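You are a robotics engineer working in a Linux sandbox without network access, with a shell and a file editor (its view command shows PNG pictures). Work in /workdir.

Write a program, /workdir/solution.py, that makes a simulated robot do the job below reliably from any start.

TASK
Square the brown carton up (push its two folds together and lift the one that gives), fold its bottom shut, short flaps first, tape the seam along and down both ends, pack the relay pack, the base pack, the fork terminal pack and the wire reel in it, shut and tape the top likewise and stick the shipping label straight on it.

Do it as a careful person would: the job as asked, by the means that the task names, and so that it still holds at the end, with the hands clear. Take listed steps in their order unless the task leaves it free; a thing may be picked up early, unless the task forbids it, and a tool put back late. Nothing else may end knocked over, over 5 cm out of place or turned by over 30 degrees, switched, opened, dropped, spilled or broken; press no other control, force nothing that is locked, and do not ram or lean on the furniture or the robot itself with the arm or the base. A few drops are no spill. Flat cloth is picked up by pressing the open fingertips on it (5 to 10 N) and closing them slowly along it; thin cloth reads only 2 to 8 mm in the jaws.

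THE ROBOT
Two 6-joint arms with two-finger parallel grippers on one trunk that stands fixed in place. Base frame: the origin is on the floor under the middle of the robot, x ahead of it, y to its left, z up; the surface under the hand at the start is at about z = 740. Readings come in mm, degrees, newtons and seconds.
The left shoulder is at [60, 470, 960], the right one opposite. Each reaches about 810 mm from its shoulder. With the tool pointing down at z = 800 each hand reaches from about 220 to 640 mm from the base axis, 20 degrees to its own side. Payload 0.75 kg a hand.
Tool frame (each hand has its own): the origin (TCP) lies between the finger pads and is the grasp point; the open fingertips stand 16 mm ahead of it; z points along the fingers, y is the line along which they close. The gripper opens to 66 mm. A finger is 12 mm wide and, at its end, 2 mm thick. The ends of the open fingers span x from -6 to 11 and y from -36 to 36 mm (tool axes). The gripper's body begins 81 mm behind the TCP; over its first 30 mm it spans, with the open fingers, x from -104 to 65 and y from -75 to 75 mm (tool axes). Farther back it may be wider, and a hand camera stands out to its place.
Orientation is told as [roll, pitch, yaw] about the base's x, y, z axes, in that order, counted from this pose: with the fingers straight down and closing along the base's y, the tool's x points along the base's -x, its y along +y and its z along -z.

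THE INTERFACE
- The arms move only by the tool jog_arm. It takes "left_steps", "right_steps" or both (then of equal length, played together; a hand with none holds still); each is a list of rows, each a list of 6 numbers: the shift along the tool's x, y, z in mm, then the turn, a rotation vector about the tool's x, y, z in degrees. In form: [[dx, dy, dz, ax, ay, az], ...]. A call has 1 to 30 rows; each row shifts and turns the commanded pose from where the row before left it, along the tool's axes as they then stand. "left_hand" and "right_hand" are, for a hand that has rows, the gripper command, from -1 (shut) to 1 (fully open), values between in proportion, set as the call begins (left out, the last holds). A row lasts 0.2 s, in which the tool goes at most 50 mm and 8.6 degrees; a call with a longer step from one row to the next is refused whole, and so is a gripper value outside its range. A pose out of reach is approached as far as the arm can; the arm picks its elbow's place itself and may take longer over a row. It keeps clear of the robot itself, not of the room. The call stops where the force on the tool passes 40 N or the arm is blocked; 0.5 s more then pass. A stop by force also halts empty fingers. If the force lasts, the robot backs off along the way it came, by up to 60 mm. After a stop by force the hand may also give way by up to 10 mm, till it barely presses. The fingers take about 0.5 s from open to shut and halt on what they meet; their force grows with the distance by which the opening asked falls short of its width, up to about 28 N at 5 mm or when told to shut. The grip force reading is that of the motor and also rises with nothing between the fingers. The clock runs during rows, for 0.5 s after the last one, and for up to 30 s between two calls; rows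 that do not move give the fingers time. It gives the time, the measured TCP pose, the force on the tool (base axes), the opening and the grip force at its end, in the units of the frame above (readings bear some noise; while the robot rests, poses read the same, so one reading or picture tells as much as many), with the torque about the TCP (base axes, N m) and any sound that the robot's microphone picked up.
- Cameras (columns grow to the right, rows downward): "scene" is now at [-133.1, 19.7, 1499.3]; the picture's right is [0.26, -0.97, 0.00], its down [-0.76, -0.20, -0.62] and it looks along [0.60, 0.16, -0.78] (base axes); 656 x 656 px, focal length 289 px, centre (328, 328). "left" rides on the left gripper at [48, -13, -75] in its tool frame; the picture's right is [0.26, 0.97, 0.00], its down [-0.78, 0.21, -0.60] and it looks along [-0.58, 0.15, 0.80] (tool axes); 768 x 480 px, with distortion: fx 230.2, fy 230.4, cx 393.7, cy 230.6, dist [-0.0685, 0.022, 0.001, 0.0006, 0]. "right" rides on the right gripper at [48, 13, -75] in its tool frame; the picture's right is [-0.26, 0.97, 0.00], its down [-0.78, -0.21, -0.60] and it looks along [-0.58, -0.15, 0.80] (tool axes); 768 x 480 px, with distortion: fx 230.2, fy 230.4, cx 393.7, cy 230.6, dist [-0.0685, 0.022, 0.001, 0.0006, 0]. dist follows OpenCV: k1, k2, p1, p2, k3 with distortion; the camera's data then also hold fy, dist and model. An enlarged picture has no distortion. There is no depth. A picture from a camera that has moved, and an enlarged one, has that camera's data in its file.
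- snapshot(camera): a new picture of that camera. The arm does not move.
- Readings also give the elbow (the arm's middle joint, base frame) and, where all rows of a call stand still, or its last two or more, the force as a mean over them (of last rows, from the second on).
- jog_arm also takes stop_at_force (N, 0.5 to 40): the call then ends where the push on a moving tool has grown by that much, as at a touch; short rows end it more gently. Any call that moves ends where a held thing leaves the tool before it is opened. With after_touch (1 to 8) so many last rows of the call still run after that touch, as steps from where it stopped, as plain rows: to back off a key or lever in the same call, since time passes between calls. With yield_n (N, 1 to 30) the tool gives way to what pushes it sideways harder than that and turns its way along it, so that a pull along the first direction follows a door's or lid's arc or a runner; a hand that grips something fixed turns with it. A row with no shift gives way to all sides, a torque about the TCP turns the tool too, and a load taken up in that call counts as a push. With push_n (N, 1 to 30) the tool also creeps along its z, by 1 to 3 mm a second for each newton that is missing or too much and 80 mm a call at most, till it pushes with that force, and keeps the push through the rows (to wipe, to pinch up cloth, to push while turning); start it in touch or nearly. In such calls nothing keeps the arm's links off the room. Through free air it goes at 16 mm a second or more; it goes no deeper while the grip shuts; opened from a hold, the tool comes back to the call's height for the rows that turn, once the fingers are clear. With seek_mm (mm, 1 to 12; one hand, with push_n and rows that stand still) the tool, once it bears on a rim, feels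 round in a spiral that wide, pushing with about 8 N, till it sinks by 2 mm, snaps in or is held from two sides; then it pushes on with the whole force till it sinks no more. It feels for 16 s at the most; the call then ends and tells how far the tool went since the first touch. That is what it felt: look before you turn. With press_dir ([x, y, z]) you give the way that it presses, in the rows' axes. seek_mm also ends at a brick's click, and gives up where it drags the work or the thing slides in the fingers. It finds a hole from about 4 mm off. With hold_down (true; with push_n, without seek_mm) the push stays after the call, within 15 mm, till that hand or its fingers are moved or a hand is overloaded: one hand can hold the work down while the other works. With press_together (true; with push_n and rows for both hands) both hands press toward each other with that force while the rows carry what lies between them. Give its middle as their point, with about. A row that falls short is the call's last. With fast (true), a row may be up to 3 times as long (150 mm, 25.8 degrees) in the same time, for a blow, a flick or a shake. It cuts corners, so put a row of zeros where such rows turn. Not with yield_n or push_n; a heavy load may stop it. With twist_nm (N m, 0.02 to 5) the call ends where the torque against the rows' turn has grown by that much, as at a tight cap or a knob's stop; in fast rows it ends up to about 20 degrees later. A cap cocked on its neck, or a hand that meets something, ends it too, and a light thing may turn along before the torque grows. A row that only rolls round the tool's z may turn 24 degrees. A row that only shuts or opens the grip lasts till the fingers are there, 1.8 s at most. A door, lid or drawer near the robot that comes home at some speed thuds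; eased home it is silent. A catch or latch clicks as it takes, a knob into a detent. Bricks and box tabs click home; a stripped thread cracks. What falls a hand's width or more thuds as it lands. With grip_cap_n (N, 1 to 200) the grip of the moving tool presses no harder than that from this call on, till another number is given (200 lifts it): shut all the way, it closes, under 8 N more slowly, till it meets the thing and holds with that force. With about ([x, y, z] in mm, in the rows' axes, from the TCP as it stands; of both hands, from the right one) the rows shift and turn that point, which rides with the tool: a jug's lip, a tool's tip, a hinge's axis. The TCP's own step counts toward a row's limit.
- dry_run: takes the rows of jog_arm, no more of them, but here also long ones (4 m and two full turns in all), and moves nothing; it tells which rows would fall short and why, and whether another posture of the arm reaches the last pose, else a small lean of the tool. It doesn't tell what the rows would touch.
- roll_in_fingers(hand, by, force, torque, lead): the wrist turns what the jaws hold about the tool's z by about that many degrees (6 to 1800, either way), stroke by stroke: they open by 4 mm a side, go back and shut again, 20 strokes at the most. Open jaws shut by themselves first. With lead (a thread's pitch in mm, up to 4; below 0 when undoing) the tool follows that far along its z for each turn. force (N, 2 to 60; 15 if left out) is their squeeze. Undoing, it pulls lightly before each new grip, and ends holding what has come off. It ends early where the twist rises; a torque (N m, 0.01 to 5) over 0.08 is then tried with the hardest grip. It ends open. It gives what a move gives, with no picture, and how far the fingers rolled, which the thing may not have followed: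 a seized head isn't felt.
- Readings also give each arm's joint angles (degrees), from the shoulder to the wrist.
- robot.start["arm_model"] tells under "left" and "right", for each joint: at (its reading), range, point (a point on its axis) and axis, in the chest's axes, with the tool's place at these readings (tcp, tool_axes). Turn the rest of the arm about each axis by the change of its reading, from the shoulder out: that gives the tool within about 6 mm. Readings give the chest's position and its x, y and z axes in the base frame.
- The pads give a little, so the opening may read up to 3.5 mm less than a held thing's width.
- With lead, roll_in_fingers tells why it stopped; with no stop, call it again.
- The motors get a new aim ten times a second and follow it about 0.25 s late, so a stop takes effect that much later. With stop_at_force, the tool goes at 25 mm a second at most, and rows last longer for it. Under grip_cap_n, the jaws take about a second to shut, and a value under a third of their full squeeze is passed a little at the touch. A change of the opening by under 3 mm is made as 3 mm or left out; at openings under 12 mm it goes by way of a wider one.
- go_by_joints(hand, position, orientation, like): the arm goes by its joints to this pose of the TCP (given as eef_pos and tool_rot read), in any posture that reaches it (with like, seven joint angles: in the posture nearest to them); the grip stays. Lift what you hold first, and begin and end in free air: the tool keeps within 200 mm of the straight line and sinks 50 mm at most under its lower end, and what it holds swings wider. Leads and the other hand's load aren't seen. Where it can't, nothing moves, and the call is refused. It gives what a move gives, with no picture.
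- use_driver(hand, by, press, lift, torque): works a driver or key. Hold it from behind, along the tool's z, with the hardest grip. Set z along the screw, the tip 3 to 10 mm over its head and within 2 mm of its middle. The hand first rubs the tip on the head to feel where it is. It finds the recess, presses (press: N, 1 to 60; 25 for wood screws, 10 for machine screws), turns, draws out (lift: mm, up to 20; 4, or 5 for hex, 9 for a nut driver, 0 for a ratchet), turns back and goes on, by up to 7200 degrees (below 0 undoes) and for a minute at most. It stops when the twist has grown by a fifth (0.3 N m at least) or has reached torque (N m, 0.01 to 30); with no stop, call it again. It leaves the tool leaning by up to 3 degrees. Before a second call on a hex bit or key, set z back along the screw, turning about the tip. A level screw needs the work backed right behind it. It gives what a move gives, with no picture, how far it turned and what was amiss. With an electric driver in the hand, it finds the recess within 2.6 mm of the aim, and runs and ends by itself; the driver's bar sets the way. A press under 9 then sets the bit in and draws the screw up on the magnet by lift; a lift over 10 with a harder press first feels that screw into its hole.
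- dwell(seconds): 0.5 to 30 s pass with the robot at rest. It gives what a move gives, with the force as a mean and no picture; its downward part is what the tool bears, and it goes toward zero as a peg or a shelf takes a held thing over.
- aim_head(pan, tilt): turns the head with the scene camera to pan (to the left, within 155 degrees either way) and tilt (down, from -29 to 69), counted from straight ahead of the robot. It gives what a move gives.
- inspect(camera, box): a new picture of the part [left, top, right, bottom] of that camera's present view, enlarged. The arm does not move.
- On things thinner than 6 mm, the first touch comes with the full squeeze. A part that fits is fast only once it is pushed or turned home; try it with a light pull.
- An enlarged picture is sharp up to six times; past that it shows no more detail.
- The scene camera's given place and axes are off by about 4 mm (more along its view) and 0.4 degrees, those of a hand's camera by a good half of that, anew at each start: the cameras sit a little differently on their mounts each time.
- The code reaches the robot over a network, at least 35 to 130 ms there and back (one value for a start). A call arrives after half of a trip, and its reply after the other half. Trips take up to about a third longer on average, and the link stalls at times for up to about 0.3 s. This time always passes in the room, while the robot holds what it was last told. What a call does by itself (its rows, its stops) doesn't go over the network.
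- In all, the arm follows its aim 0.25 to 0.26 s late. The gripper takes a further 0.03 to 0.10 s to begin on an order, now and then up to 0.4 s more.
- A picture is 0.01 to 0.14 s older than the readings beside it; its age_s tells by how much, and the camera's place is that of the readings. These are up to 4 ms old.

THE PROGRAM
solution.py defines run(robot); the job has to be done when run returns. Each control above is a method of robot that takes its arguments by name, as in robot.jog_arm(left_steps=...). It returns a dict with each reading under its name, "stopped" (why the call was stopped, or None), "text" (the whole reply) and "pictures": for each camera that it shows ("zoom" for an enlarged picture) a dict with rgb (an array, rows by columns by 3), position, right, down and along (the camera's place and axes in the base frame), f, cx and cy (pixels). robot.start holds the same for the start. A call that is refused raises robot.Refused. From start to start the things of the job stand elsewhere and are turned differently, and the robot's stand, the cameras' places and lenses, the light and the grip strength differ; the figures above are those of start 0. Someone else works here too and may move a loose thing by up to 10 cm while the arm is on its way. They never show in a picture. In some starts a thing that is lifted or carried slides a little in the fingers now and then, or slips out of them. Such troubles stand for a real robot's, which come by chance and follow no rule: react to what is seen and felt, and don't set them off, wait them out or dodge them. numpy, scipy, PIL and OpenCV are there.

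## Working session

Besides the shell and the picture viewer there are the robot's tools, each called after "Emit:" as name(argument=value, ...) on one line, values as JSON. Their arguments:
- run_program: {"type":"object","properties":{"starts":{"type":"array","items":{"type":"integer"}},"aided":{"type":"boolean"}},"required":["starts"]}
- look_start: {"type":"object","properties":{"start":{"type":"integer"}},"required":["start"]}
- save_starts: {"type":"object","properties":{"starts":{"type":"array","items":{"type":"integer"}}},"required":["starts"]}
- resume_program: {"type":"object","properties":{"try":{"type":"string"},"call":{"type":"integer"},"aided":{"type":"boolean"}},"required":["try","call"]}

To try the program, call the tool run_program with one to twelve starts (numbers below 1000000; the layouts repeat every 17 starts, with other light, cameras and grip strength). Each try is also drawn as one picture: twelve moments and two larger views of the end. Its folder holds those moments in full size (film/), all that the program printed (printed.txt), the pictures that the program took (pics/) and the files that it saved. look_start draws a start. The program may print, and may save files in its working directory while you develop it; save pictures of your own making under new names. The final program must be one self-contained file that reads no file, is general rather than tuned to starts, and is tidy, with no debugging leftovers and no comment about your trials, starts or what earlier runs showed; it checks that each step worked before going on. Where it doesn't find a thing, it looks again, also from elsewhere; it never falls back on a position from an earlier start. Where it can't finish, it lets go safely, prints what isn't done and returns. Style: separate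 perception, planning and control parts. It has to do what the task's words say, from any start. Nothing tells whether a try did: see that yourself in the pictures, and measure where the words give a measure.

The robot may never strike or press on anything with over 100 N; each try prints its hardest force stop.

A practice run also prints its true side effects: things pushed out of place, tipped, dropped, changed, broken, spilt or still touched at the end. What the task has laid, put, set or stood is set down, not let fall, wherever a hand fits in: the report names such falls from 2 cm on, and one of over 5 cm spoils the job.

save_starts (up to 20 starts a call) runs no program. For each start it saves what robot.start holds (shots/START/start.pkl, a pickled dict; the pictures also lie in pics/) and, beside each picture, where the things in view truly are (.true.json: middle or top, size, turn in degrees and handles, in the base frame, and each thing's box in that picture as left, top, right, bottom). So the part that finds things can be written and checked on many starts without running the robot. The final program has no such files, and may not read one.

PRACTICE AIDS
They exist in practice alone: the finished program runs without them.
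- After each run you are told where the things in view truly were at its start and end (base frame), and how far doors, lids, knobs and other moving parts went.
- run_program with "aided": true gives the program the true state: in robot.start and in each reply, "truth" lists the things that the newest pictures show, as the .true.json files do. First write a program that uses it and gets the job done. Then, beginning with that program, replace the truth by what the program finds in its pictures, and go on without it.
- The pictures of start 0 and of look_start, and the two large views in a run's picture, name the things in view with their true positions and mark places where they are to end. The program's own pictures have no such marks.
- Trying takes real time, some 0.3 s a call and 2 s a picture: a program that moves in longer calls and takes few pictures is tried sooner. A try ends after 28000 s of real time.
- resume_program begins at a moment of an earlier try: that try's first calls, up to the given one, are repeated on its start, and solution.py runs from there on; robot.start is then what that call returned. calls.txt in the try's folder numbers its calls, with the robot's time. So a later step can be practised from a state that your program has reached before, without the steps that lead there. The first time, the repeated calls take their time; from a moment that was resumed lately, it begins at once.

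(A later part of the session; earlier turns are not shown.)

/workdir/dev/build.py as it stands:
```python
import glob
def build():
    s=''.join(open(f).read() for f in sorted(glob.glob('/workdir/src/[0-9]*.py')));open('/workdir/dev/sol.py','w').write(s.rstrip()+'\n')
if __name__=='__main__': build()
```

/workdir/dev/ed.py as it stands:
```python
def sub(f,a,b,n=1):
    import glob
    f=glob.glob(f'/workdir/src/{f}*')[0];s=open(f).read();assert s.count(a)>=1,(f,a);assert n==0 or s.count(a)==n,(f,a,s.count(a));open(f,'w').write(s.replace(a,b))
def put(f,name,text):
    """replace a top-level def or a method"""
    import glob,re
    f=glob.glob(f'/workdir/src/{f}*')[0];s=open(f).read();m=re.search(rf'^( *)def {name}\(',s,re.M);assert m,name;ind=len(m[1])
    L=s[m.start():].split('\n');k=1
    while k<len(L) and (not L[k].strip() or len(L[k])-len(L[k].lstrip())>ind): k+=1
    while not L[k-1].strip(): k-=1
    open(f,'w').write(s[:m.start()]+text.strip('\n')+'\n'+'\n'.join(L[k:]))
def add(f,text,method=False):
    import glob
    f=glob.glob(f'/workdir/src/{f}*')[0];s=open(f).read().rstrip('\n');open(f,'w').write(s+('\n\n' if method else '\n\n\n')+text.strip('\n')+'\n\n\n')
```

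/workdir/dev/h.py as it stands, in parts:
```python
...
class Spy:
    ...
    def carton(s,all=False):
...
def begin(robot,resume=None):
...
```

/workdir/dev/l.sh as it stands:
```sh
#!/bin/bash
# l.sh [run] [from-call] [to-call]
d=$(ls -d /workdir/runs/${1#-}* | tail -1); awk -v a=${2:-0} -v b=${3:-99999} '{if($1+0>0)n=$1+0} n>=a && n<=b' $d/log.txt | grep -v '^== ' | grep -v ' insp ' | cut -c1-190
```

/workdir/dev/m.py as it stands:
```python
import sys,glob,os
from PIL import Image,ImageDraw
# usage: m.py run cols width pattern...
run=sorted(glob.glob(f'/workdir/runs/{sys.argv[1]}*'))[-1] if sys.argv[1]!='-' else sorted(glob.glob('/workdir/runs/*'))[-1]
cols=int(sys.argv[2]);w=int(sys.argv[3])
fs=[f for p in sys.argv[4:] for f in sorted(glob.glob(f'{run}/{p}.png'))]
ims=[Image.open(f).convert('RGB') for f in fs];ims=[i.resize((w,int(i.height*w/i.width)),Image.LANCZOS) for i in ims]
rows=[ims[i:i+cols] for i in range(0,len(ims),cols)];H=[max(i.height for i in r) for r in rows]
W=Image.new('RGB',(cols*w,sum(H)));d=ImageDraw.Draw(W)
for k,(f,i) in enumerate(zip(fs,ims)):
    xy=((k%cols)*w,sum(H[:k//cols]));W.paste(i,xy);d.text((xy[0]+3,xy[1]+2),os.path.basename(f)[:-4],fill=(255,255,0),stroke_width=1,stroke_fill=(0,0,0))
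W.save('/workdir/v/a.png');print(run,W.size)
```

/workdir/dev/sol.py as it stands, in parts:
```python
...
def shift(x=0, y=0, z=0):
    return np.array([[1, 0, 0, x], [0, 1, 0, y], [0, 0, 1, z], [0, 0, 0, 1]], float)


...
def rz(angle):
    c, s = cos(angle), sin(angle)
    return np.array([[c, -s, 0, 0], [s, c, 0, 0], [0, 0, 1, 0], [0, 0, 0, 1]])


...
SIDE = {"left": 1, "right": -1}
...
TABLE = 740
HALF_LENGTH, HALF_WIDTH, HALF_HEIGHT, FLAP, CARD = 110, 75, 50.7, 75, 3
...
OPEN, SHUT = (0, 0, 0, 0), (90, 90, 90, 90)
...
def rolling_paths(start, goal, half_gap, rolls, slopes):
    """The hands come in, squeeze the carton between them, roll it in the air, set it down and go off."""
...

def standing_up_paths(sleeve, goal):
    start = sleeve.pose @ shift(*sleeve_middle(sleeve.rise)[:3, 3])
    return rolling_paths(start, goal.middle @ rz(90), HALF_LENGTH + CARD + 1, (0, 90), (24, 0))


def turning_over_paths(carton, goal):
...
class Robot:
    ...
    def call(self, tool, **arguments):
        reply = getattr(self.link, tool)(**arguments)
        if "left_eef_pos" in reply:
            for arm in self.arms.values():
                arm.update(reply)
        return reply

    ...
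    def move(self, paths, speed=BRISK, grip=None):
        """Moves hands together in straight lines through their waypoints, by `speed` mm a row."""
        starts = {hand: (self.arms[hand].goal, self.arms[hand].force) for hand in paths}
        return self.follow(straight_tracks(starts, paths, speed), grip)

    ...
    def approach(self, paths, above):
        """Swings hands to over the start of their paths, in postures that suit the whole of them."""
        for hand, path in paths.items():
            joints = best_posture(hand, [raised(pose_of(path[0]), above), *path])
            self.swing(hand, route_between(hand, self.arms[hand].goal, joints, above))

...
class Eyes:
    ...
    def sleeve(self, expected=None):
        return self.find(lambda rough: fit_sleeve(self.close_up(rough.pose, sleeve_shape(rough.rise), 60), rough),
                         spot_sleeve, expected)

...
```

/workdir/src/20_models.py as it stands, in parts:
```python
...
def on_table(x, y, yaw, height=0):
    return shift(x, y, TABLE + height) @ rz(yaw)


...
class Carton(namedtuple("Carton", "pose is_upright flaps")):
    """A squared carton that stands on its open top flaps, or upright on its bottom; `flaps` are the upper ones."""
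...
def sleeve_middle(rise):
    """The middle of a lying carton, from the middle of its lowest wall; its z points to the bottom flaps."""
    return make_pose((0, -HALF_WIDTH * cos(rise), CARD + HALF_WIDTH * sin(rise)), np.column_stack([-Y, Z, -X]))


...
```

```bash
cd /workdir; dev/l.sh -; python3 dev/m.py - 3 500 'v/*'
```

```text
   fit lying carton [375.3  15.3  -4.1  92.3] 0.73 0.95
194 t376 jog_ roll_carton:1502  l[385 151  78] o66 r[ 366 -115   79] o66 C[378  18 742] y-94 t0 kw=93 lw=93
195 t382 jog_ roll_carton:1504  l[348 114 249] o66 r[ 348 -114  250] o66 C[257   1 912] y-90 t51 kw=90 lw=90
196 t388 jog_ roll_carton:1504  l[346 114 124] o66 r[ 348 -114  127] o66 C[228   1 863] y-89 t89 kt=2 kw=89 lw=89
197 t391 jog_ roll_carton:1506  l[348 163 216] o66 r[ 350 -164  217] o66 C[228   1 861] y-89 t88 kw=89 lw=89
   fit carton [302.3  -0.9 -89.3  89.5   0.3   4.4   1.  -13.7] 0.74 0.95
199 t394 jog_ fold_short_flaps:1520  l[348 164 350] o66 r[ 350 -164  351] o66 C[228   1 861] y-89 t88 kw=89 lw=89
206 t408 jog_ fold_short_flaps:1522  l[320 126 217] o0 r[ 322 -128  217] o0 C[228   1 861] y-89 t88 kw=89 lw=89
207 t410 jog_ fold_short_flaps:1523  l[320 126 219] o0 r[ 323 -125  219] o0 C[228   1 861] y-89 t88 kw=89 lw=89
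208 t411 jog_ fold_short_flaps:1523  r[ 321 -127  218] o0 C[228   1 861] y-89 t88 kw=89 lw=89
209 t416 jog_ fold_short_flaps:1524  l[318  77 150] o0 r[321 -80 150] o0 C[226   1 859] y-88 t86 kw=89 lb=129 lw=89 rb=134 rt=1
210 t435 dwel fold_short_flaps:1525  C[226   1 859] y-88 t85 kw=89 lb=129 lw=89 rb=134 rt=1
211 t439 jog_ fold_short_flaps:1526  l[316  65 287] o0 r[322 -67 286] o0 C[229   1 861] y-87 t88 kw=88 lb=78 lw=88 rb=81 rt=1
   fit carton [303.4  -0.4 -87.9  88.5  84.9   4.6  85.   -7.2] 0.84 0.97
219 t452 jog_ turn_carton:1536  l[379  53 285] o45 r[230 -56 283] o45 C[229   1 861] y-87 t88 kt=1 kw=88 lb=78 lw=88 rb=81
220 t454 jog_ turn_carton:1537  l[378  53 221] o45 r[230 -53 221] o45 C[229   1 861] y-87 t88 kt=1 kw=88 lb=78 lw=88 rb=81
221 t458 jog_ turn_carton:1538  l[378  53 221] o3 r[229 -53 221] o2 C[232   2 865] y-88 t89 kw=88 lb=78 lw=88 rb=81
222 t465 jog_ turn_carton:1539  l[347  47 222] o3 r[ 404 -126  225] o3 C[ 358 -110  866] y-14 t90 kw=87 lb=78 lw=87 rb=81
223 t467 jog_ turn_carton:1540  l[347  47 222] o45 r[ 405 -126  222] o45 C[ 358 -110  866] y-14 t90 ft=1 kw=87 lb=78 lw=87 rb=81
224 t469 jog_ turn_carton:1541  l[346  47 279] o45 r[ 403 -128  281] o45 C[ 358 -110  866] y-14 t90 ft=1 kw=87 lb=78 lw=87 rb=81
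   fit carton [375.4 -38.6 -14.3  86.8  85.    0.8  85.   -3.3] 0.89 0.95
/workdir/runs/070_start10 (1500, 1000)
```

View /workdir/v/a.png

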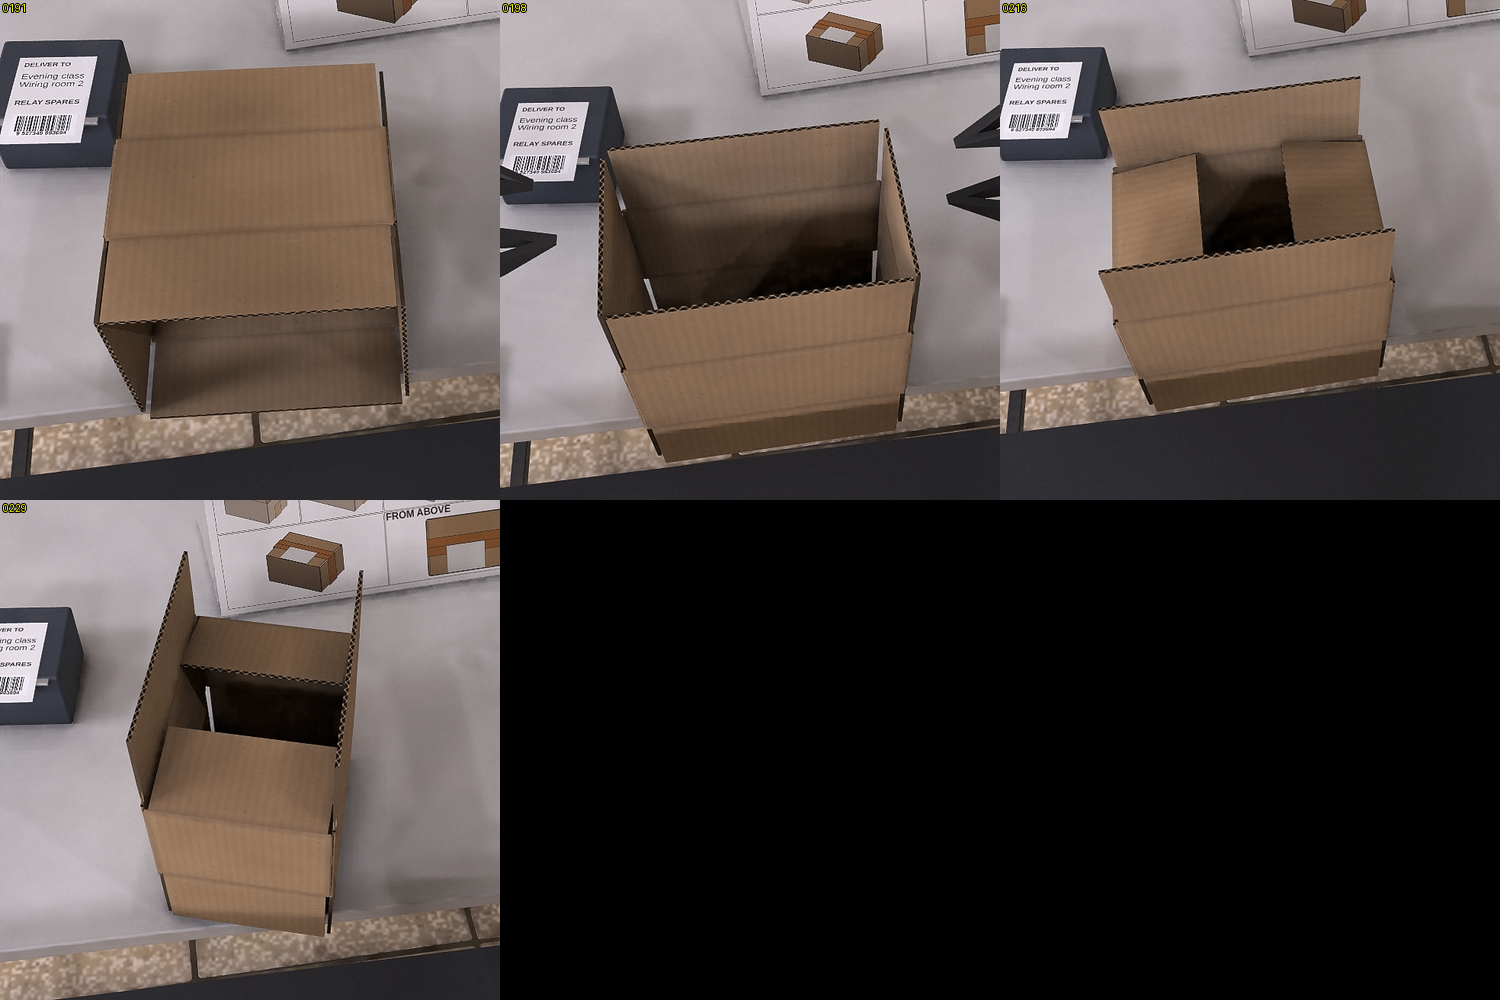

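```bash
cd /workdir; cat > solution.py <<'E'
import sys; sys.path.insert(0,'/workdir/dev')
from h import *
def run(robot):
    job,spy,_=begin(robot,('069',190));R=job.robot
    s=job.eyes.sleeve(job.sleeve);goal=Carton(on_table(370,0,-90),False,OPEN)
    coming,rolling,going=standing_up_paths(s,goal)
    R.approach({h:coming[h]+rolling[h] for h in SIDE},TABLE+200);R.move(coming,grip=dict.fromkeys(SIDE,66))
    for i in range(len(rolling['left'])):
        R.move({h:rolling[h][i:i+1] for h in SIDE},12)
        for k in range(2):
            r=R.call('dwell',seconds=.5+4*k);print(i,[np.int32((R.arms[h].pose)[:3,3]-TABLE*Z).tolist() for h in SIDE],r['left_wrist_force'],r['right_wrist_force'],spy.carton())
E
```

```text
(no output)
```

Emit:
resume_program(try="069_start10", call=190, aided=true)

```text
start 10: the program crashed; ended at 437 s after 26 calls; force stops 1, the hardest at 41 N; side effects: spares carton left bottom is still touched; picture: runs/071_start10/film.png
truly, at the start (base frame, mm): brown carton middle [475.0, -16.0, 742.0], turned -96.0 degrees; relay pack middle [403.0, 147.0, 759.0], turned -83.0 degrees; brown carton inside top [430.0, -11.0, 818.0], turned -96.0 degrees; base pack middle [348.0, 294.0, 757.0], turned -166.0 degrees; fork terminal pack middle [436.0, 254.0, 755.0], turned -13.0 degrees; wire reel middle [490.0, 353.0, 758.0], turned 61.0 degrees; shipping label middle [575.0, 216.0, 815.0], turned -96.0 degrees; brown carton front bottom flap middle [386.0, -6.0, 742.0], turned to 0.0 degrees (shut 90.0, open 0.0); brown carton left bottom flap middle [394.0, 28.0, 748.0], turned to 0.0 degrees (shut 90.0, open 0.0); brown carton back bottom flap middle [371.0, -156.0, 751.0], turned to 0.0 degrees (shut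 90.0, open 0.0); brown carton left wall middle [479.0, 19.0, 748.0], turned to 2.0 degrees (shut 90.0, open 0.0); brown carton back wall middle [459.0, -165.0, 751.0], turned to 178.0 degrees (shut 90.0, open 0.0); label feeder middle [601.0, 214.0, 777.0], turned -96.0 degrees; brown carton left top flap middle [563.0, 10.0, 748.0], turned to 0.0 degrees (shut 90.0, open 0.0); brown carton front top flap middle [563.0, -25.0, 742.0], turned to 0.0 degrees (shut 90.0, open 0.0); brown carton back top flap middle [547.0, -174.0, 751.0], turned to 0.0 degrees (shut 90.0, open 0.0)
truly, at the end (base frame, mm): brown carton middle [408.0, 104.0, 742.0], turned -107.0 degrees; relay pack middle [403.0, 382.0, 759.0], turned -90.0 degrees; brown carton inside top [365.0, 117.0, 819.0], turned -107.0 degrees; base pack middle [321.0, 319.0, 757.0], turned -90.0 degrees; fork terminal pack middle [313.0, 413.0, 755.0], turned -90.0 degrees; wire reel middle [490.0, 353.0, 758.0], turned 61.0 degrees; shipping label middle [584.0, 230.0, 815.0], turned -101.0 degrees; brown carton right wall middle [361.0, -55.0, 794.0], turned to 43.8 degrees (shut 90.0, open 0.0); brown carton back bottom flap middle [292.0, 26.0, 849.0], turned to 0.6 degrees (shut 90.0, open 0.0); brown carton left bottom flap middle [343.0, 182.0, 796.0], turned to 1.7 degrees (shut 90.0, open 0.0); brown carton back wall middle [377.0, 0.0, 850.0], turned to 136.2 degrees (shut 90.0, open 0.0); brown carton left wall middle [424.0, 159.0, 797.0], turned to 43.8 degrees (shut 90.0, open 0.0); brown carton right top flap middle [442.0, -79.0, 795.0], turned to -0.0 degrees (shut 90.0, open 0.0); brown carton back top flap middle [462.0, -25.0, 850.0], turned to 0.1 degrees (shut 90.0, open 0.0); brown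 carton right bottom flap middle [280.0, -30.0, 794.0], turned to -0.0 degrees (shut 90.0, open 0.0); brown carton front bottom flap middle [323.0, 129.0, 742.0], turned to 0.5 degrees (shut 90.0, open 0.0)
truly, parts that move: brown carton front bottom flap turns from 90 (shut) to 0 (open) degrees: 0 at the start, 0 to 0.5 on the way, 0.5 at the end; brown carton left bottom flap turns from 90 (shut) to 0 (open) degrees: 0 at the start, 0 to 1.7 on the way, 1.7 at the end; brown carton back bottom flap turns from 90 (shut) to 0 (open) degrees: 0 at the start, 0 to 0.6 on the way, 0.6 at the end; brown carton left wall turns from 90 (shut) to 0 (open) degrees: 2 at the start, 2 to 92.6 on the way, 43.8 at the end; brown carton back wall turns from 90 (shut) to 0 (open) degrees: 178 at the start, 87.4 to 178 on the way, 136.2 at the end; brown carton left top flap turns from 90 (shut) to 0 (open) degrees: 0 at the start, 0 to 0.2 on the way, 0.2 at the end; brown carton front top flap turns from 90 (shut) to 0 (open) degrees: 0 at the start, 0 to 0 on the way, 0 at the end; brown carton back top flap turns from 90 (shut) to 0 (open) degrees: 0 at the start, 0 to 0.1 on the way, 0.1 at the end
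0 [[384, 132, 77], [366, -96, 77]] [-1.2, 1.4, 0.1] [-0.2, -0.8, -2.7] C[378  18 742] y-94 t0 kw=92 lw=92
0 [[384, 132, 77], [366, -96, 76]] [0.2, 2.0, -1.4] [0.1, -2.4, -0.8] C[378  18 742] y-94 t0 kw=92 lw=92
1 [[384, 132, 77], [367, -95, 78]] [2.7, 10.0, -3.8] [1.6, -11.5, 0.3] C[378  18 742] y-94 t0 kw=92 lw=92
1 [[385, 132, 78], [367, -95, 79]] [3.7, 10.9, -3.3] [0.9, -12.2, 0.8] C[378  18 742] y-94 t0 kw=92 lw=92
2 [[369, 118, 165], [356, -83, 166]] [-1.1, 1.2, -2.3] [0.0, -0.3, -1.5] C[390  38 796] y-96 t22 kw=58 lw=58
2 [[369, 118, 165], [356, -83, 166]] [-0.4, 1.3, -2.7] [0.0, -0.6, -1.0] C[391  38 796] y-96 t22 kw=58 lw=58
3 [[356, 101, 251], [353, -100, 249]] [1.9, -0.1, -1.2] [0.0, 0.3, -2.1] C[390  48 742] y-106 t0 kw=76 lw=76
3 [[356, 101, 251], [354, -101, 249]] [1.3, -0.6, -0.9] [-0.4, 0.4, -1.5] C[390  48 742] y-106 t0 kw=76 lw=76
4 [[356, 101, 251], [355, -101, 250]] [0.3, -2.1, -1.4] [-1.6, -0.2, -0.1] C[390  48 742] y-106 t0 kw=76 lw=76
4 [[356, 102, 251], [355, -101, 250]] [1.1, -0.1, -1.1] [-1.8, -0.2, -0.9] C[390  48 742] y-106 t0 kw=76 lw=76
5 [[356, 101, 250], [355, -100, 251]] [3.3, -1.4, -2.4] [0.4, -0.2, -2.1] C[390  48 742] y-106 t0 kw=76 lw=76
5 [[356, 101, 251], [354, -100, 251]] [2.5, -0.3, -1.5] [-0.6, -1.1, -1.6] C[390  48 742] y-106 t0 kw=76 lw=76
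6 [[355, 98, 165], [355, -107, 162]] [-1.9, 1.3, 8.9] [-8.5, -14.9, 10.7] C[403  89 742] y-106 t0 kw=51 lb=2 lw=51
6 [[354, 98, 165], [355, -107, 162]] [-3.1, 1.8, 9.1] [-7.4, -14.3, 10.1] C[403  89 742] y-106 t0 kw=51 lb=2 lw=51
Traceback (most recent call last):
  File "solution.py", line 9, in run
    R.move({h:rolling[h][i:i+1] for h in SIDE},12)
    ~~~~~~^^^^^^^^^^^^^^^^^^^^^^^^^^^^^^^^^^^^^^^^
  File "/workdir/dev/sol.py", line 1212, in move
    return self.follow(straight_tracks(starts, paths, speed), grip)
           ~~~~~~~~~~~^^^^^^^^^^^^^^^^^^^^^^^^^^^^^^^^^^^^^^^^^^^^^
  File "/workdir/dev/sol.py", line 1185, in follow
    played = self.check_reply(reply, tracks)
  File "/workdir/dev/sol.py", line 1202, in check_reply
    raise Setback("something slipped from the fingers" if slid_out else "a hand met something in its way")
sol.Setback: a hand met something in its way
```

```bash
cd /workdir/dev; python3 - <<'E'
from ed import *
put('44','standing_up_paths','''def standing_up_paths(sleeve, goal):
    """The fingertips lie one above the other on the short walls, which keeps the carton from folding up."""
    start = sleeve.pose @ shift(*sleeve_middle(sleeve.rise)[:3, 3]) @ shift(z=22)
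    return rolling_paths(start, goal.middle @ rz(90) @ shift(22), HALF_LENGTH + CARD + 1, (-90, 0), (0, 15))
''')
E
python3 build.py; cd ..; sed -i 's/for k in range(2):/for k in range(1,2):/' solution.py
```

```text
(no output)
```

Emit:
resume_program(try="069_start10", call=190, aided=true)

```text
start 10: the program ran to its end; ended at 445 s after 24 calls; force stops 0; side effects: spares carton right is still touched; spares carton left is still touched; picture: runs/072_start10/film.png
truly, at the start (base frame, mm): brown carton middle [475.0, -16.0, 742.0], turned -96.0 degrees; relay pack middle [403.0, 147.0, 759.0], turned -83.0 degrees; brown carton inside top [430.0, -11.0, 818.0], turned -96.0 degrees; base pack middle [348.0, 294.0, 757.0], turned -166.0 degrees; fork terminal pack middle [436.0, 254.0, 755.0], turned -13.0 degrees; wire reel middle [490.0, 353.0, 758.0], turned 61.0 degrees; shipping label middle [575.0, 216.0, 815.0], turned -96.0 degrees; brown carton front bottom flap middle [386.0, -6.0, 742.0], turned to 0.0 degrees (shut 90.0, open 0.0); brown carton left bottom flap middle [394.0, 28.0, 748.0], turned to 0.0 degrees (shut 90.0, open 0.0); brown carton back bottom flap middle [371.0, -156.0, 751.0], turned to 0.0 degrees (shut 90.0, open 0.0); brown carton left wall middle [479.0, 19.0, 748.0], turned to 2.0 degrees (shut 90.0, open 0.0); brown carton back wall middle [459.0, -165.0, 751.0], turned to 178.0 degrees (shut 90.0, open 0.0); label feeder middle [601.0, 214.0, 777.0], turned -96.0 degrees; brown carton left top flap middle [563.0, 10.0, 748.0], turned to 0.0 degrees (shut 90.0, open 0.0); brown carton front top flap middle [563.0, -25.0, 742.0], turned to 0.0 degrees (shut 90.0, open 0.0); brown carton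 back top flap middle [547.0, -174.0, 751.0], turned to 0.0 degrees (shut 90.0, open 0.0)
truly, at the end (base frame, mm): brown carton middle [298.0, 3.0, 867.0], turned -89.0 degrees; relay pack middle [403.0, 382.0, 759.0], turned -90.0 degrees; brown carton inside top [375.0, 5.0, 911.0], turned -89.0 degrees; base pack middle [321.0, 319.0, 757.0], turned -90.0 degrees; fork terminal pack middle [313.0, 413.0, 755.0], turned -90.0 degrees; wire reel middle [490.0, 353.0, 758.0], turned 61.0 degrees; shipping label middle [575.0, 216.0, 815.0], turned -96.0 degrees; brown carton right wall middle [378.0, -109.0, 866.0], turned to 88.9 degrees (shut 90.0, open 0.0); brown carton left wall middle [372.0, 115.0, 867.0], turned to 88.9 degrees (shut 90.0, open 0.0); brown carton right bottom flap middle [377.0, -109.0, 951.0], turned to -0.0 degrees (shut 90.0, open 0.0); brown carton left bottom flap middle [372.0, 115.0, 952.0], turned to 0.0 degrees (shut 90.0, open 0.0); brown carton left top flap middle [372.0, 115.0, 782.0], turned to 0.2 degrees (shut 90.0, open 0.0); brown carton right top flap middle [377.0, -109.0, 782.0], turned to -0.0 degrees (shut 90.0, open 0.0); brown carton back wall middle [452.0, 4.0, 867.0], turned to 91.1 degrees (shut 90.0, open 0.0); brown carton back bottom flap middle [452.0, 4.0, 955.0], turned to 0.0 degrees (shut 90.0, open 0.0); brown carton back top flap middle [452.0, 4.0, 778.0], turned to 0.1 degrees (shut 90.0, open 0.0)
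truly, parts that move: brown carton front bottom flap turns from 90 (shut) to 0 (open) degrees: 0 at the start, 0 to 0 on the way, 0 at the end; brown carton left bottom flap turns from 90 (shut) to 0 (open) degrees: 0 at the start, 0 to 0 on the way, 0 at the end; brown carton back bottom flap turns from 90 (shut) to 0 (open) degrees: 0 at the start, 0 to 0 on the way, 0 at the end; brown carton left wall turns from 90 (shut) to 0 (open) degrees: 2 at the start, 2 to 92.6 on the way, 88.9 at the end; brown carton back wall turns from 90 (shut) to 0 (open) degrees: 178 at the start, 87.4 to 178 on the way, 91.1 at the end; brown carton left top flap turns from 90 (shut) to 0 (open) degrees: 0 at the start, 0 to 0.2 on the way, 0.2 at the end; brown carton front top flap turns from 90 (shut) to 0 (open) degrees: 0 at the start, 0 to 0 on the way, 0 at the end; brown carton back top flap turns from 90 (shut) to 0 (open) degrees: 0 at the start, 0 to 0.1 on the way, 0.1 at the end
0 [[384, 132, 99], [367, -96, 100]] [1.0, 0.6, -1.7] [-1.8, -0.7, -0.5] C[379  18 742] y-94 t0 kw=91 lw=91
1 [[384, 131, 99], [367, -95, 101]] [5.8, 8.6, -4.7] [-0.5, -10.1, -0.2] C[378  20 742] y-93 t0 kw=90 lw=90
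2 [[384, 132, 185], [367, -95, 184]] [1.7, 9.6, -2.6] [-1.3, -10.3, -3.8] C[379  21 827] y-93 t0 kw=90 lw=90
3 [[393, 115, 248], [389, -112, 249]] [3.6, 10.1, -3.1] [-2.0, -10.6, -2.7] C[395   4 891] y-90 t0 kw=90 lw=90
4 [[392, 115, 248], [390, -112, 250]] [0.8, 9.3, -1.2] [-2.2, -9.8, -0.7] C[326   3 920] y-89 t45 kw=90 lw=90
5 [[391, 115, 248], [391, -112, 249]] [1.4, 10.5, -1.4] [-0.2, -9.7, -1.8] C[297   3 988] y-89 t89 kw=90 lw=90
6 [[390, 114, 151], [391, -114, 150]] [-2.3, 11.4, -1.3] [1.9, -9.2, -1.9] C[297   2 889] y-89 t89 kw=89 lw=89
7 [[390, 115, 124], [393, -112, 128]] [-0.6, 12.8, -1.0] [-1.2, -12.8, 3.4] C[298   3 867] y-89 t90 kw=89 lw=89
```

```bash
cd /workdir; for r in 044 045 046; do echo == $r; tail -n +4 runs/${r}_*/solution.py | grep -v 'try:\|finally\|go=lambda'; done; cut -c1-150 runs/046_*/printed.txt | head -40
```

```text
== 044
    b=resumed(robot,'040',118)
        S,g,st,L,flip=setup(b)
        b.move(left=[L(-42,170,28)],v=8)
        for x in (-72,-55,-40,-25,-10,5,20,40,60,80,100): b.move(right=g(x,176,-55,0),v=8,w=3);st(f'{x}')
        b.zoom(ap(S,(0,0,200)),400,'t1')
== 045
    b=resumed(robot,'044',130)
        S,g,st,L,flip=setup(b)
        for x,z in ((115,176),(122,170),(112,165),(104,158),(100,150),(100,135),(100,120),(100,105)): b.move(right=g(x,z,-55,2),v=6,w=3);st(f'{x} {z}')
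        b.zoom(ap(S,(60,0,170)),400,'t0')
        for x,z,y in ((150,130,0),(160,190,30),(160,250,150)): b.move(right=g(x,z,-55,y),v=8,w=3);st(f'{x} {z}')
        b.zoom(ap(S,(60,0,170)),400,'t1')
== 046
    b=resumed(robot,'044',130)
        S,g,st,L,flip=setup(b)
        for x,z,p in ((115,178,-80),(115,168,-80),(100,162,-80),(85,162,-80),(85,145,-80),(85,130,-74),(85,115,-68),(85,100,-62),(85,85,-56)): b.move(right=g(x,z,p,2),v=6,w=3);st(f'{x} {z}')
        b.zoom(ap(S,(60,0,170)),400,'t0')
        for p in (-48,-40,-32,-24): b.move(right=g(100,90,p,2),v=6,w=3);st(f'{p}')
        for x,z,y in ((170,130,0),(160,250,150)): b.move(right=g(x,z,-40,y),v=8,w=3);st(f'{x} {z}')
        b.zoom(ap(S,(60,0,170)),400,'t1')
131 115 178 rol [123.5  -3.1 180.5] true x 124 phi -79 -81 w [-1.6 -0.6] F [-4.  7.  1.] M 0.07 o 19.6 S [0. 0.] 90.4
132 115 168 rol [122.9  -1.9 162.7] true x 126 phi -78 -76 w [-1.1  0.1] F [-3.  4. -1.] M -0.35 o 19.1 S [0. 0.] 90.4
  ! 133 ['heard: rip']
133 100 162 rol [120.9  -4.3 155. ] true x 126 phi -78 -75 w [-2.9 -0.5] F [ 8. -3. -3.] M -0.51 o 19.1 S [0. 0.] 90.4
134 85 162 rol [120.8  -6.1 145.8] true x 126 phi -78 -75 w [-6.1  0.7] F [ 14.  -8. -10.] M -0.66 o 19.3 S [0. 0.] 90.4
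135 85 145 rol [120.7  -8.7 141.5] true x 125 phi -77 -74 w [-6.2 -1.7] F [ 8. -0.  0.] M -0.85 o 19.3 S [0. 0.] 90.4
136 85 130 rol [119.5  -7.7 117.7] true x 126 phi -73 -69 w [-5.8 -0.1] F [14. -9. -9.] M -0.52 o 19.3 S [0. 0.] 90.4
137 85 115 rol [119.   -7.1 105.5] true x 126 phi -66 -63 w [-5.5 -0.5] F [13. -8. -8.] M -0.41 o 19.3 S [-0.5 -0.2] 90.3
138 85 100 rol [118.4  -7.   91.2] true x 129 phi -60 -57 w [-5.4 -0.4] F [12. -9. -7.] M -0.44 o 19.3 S [-0.5 -0.2] 90.3
139 85 85 rol [115.6  -4.9  72.4] true x 126 phi -54 -50 w [-3.8 -0.4] F [ 13. -10.  -8.] M -0.58 o 19.3 S [-1.1  0. ] 90.3
142 -48 rol [126.6  -2.9  75.1] true x 139 phi -46 -43 w [-3.1  0.6] F [  9.  -8. -11.] M -0.52 o 19.3 S [-1.8 -2. ] 90.3
143 -40 rol [139.2  -4.4  77.3] true x 155 phi -38 -34 w [-5.3  0.2] F [ 14. -10.  -8.] M -0.44 o 19.3 S [-2.7 -3.5] 90.3
144 -32 rol [136.3  -5.4  81.4] true x 150 phi -30 -27 w [-5.  -0.1] F [12. -9. -7.] M -0.35 o 19.3 S [-18.9  -6.9] 90.3
145 -24 rol [134.5  -6.9  86.5] true x 149 phi -23 -19 w [-4.8 -0.9] F [11. -9. -4.] M -0.3 o 19.3 S [-25.8  -7.4] 90.3
  ! 146 ['heard: snap']
146 170 130 rol [174.5  -4.2 125.7] true x 188 phi -38 -35 w [ 0.3 -0.7] F [-7. 10. -5.] M -0.3 o 19.3 S [-26.1  -7. ] 90.3
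147 160 250 rol [167.1 144.8 243.1] true x 183 phi -38 -35 w [ 1.4 -0. ] F [ 6. -6. -3.] M -0.25 o 19.3 S [-26.1  -7. ] 90.3
```

```bash
cd /workdir; ls; wc -l src/*
```

```text
dev
pics
runs
shots
solution.py
src
start0
v
  220 src/10_geometry.py
   96 src/20_models.py
  207 src/30_perception.py
  133 src/35_finding.py
  123 src/40_planning.py
  138 src/42_room.py
  121 src/44_carton.py
  251 src/50_control.py
   45 src/55_eyes.py
  213 src/60_job.py
   12 src/90_run.py
 1559 total
```

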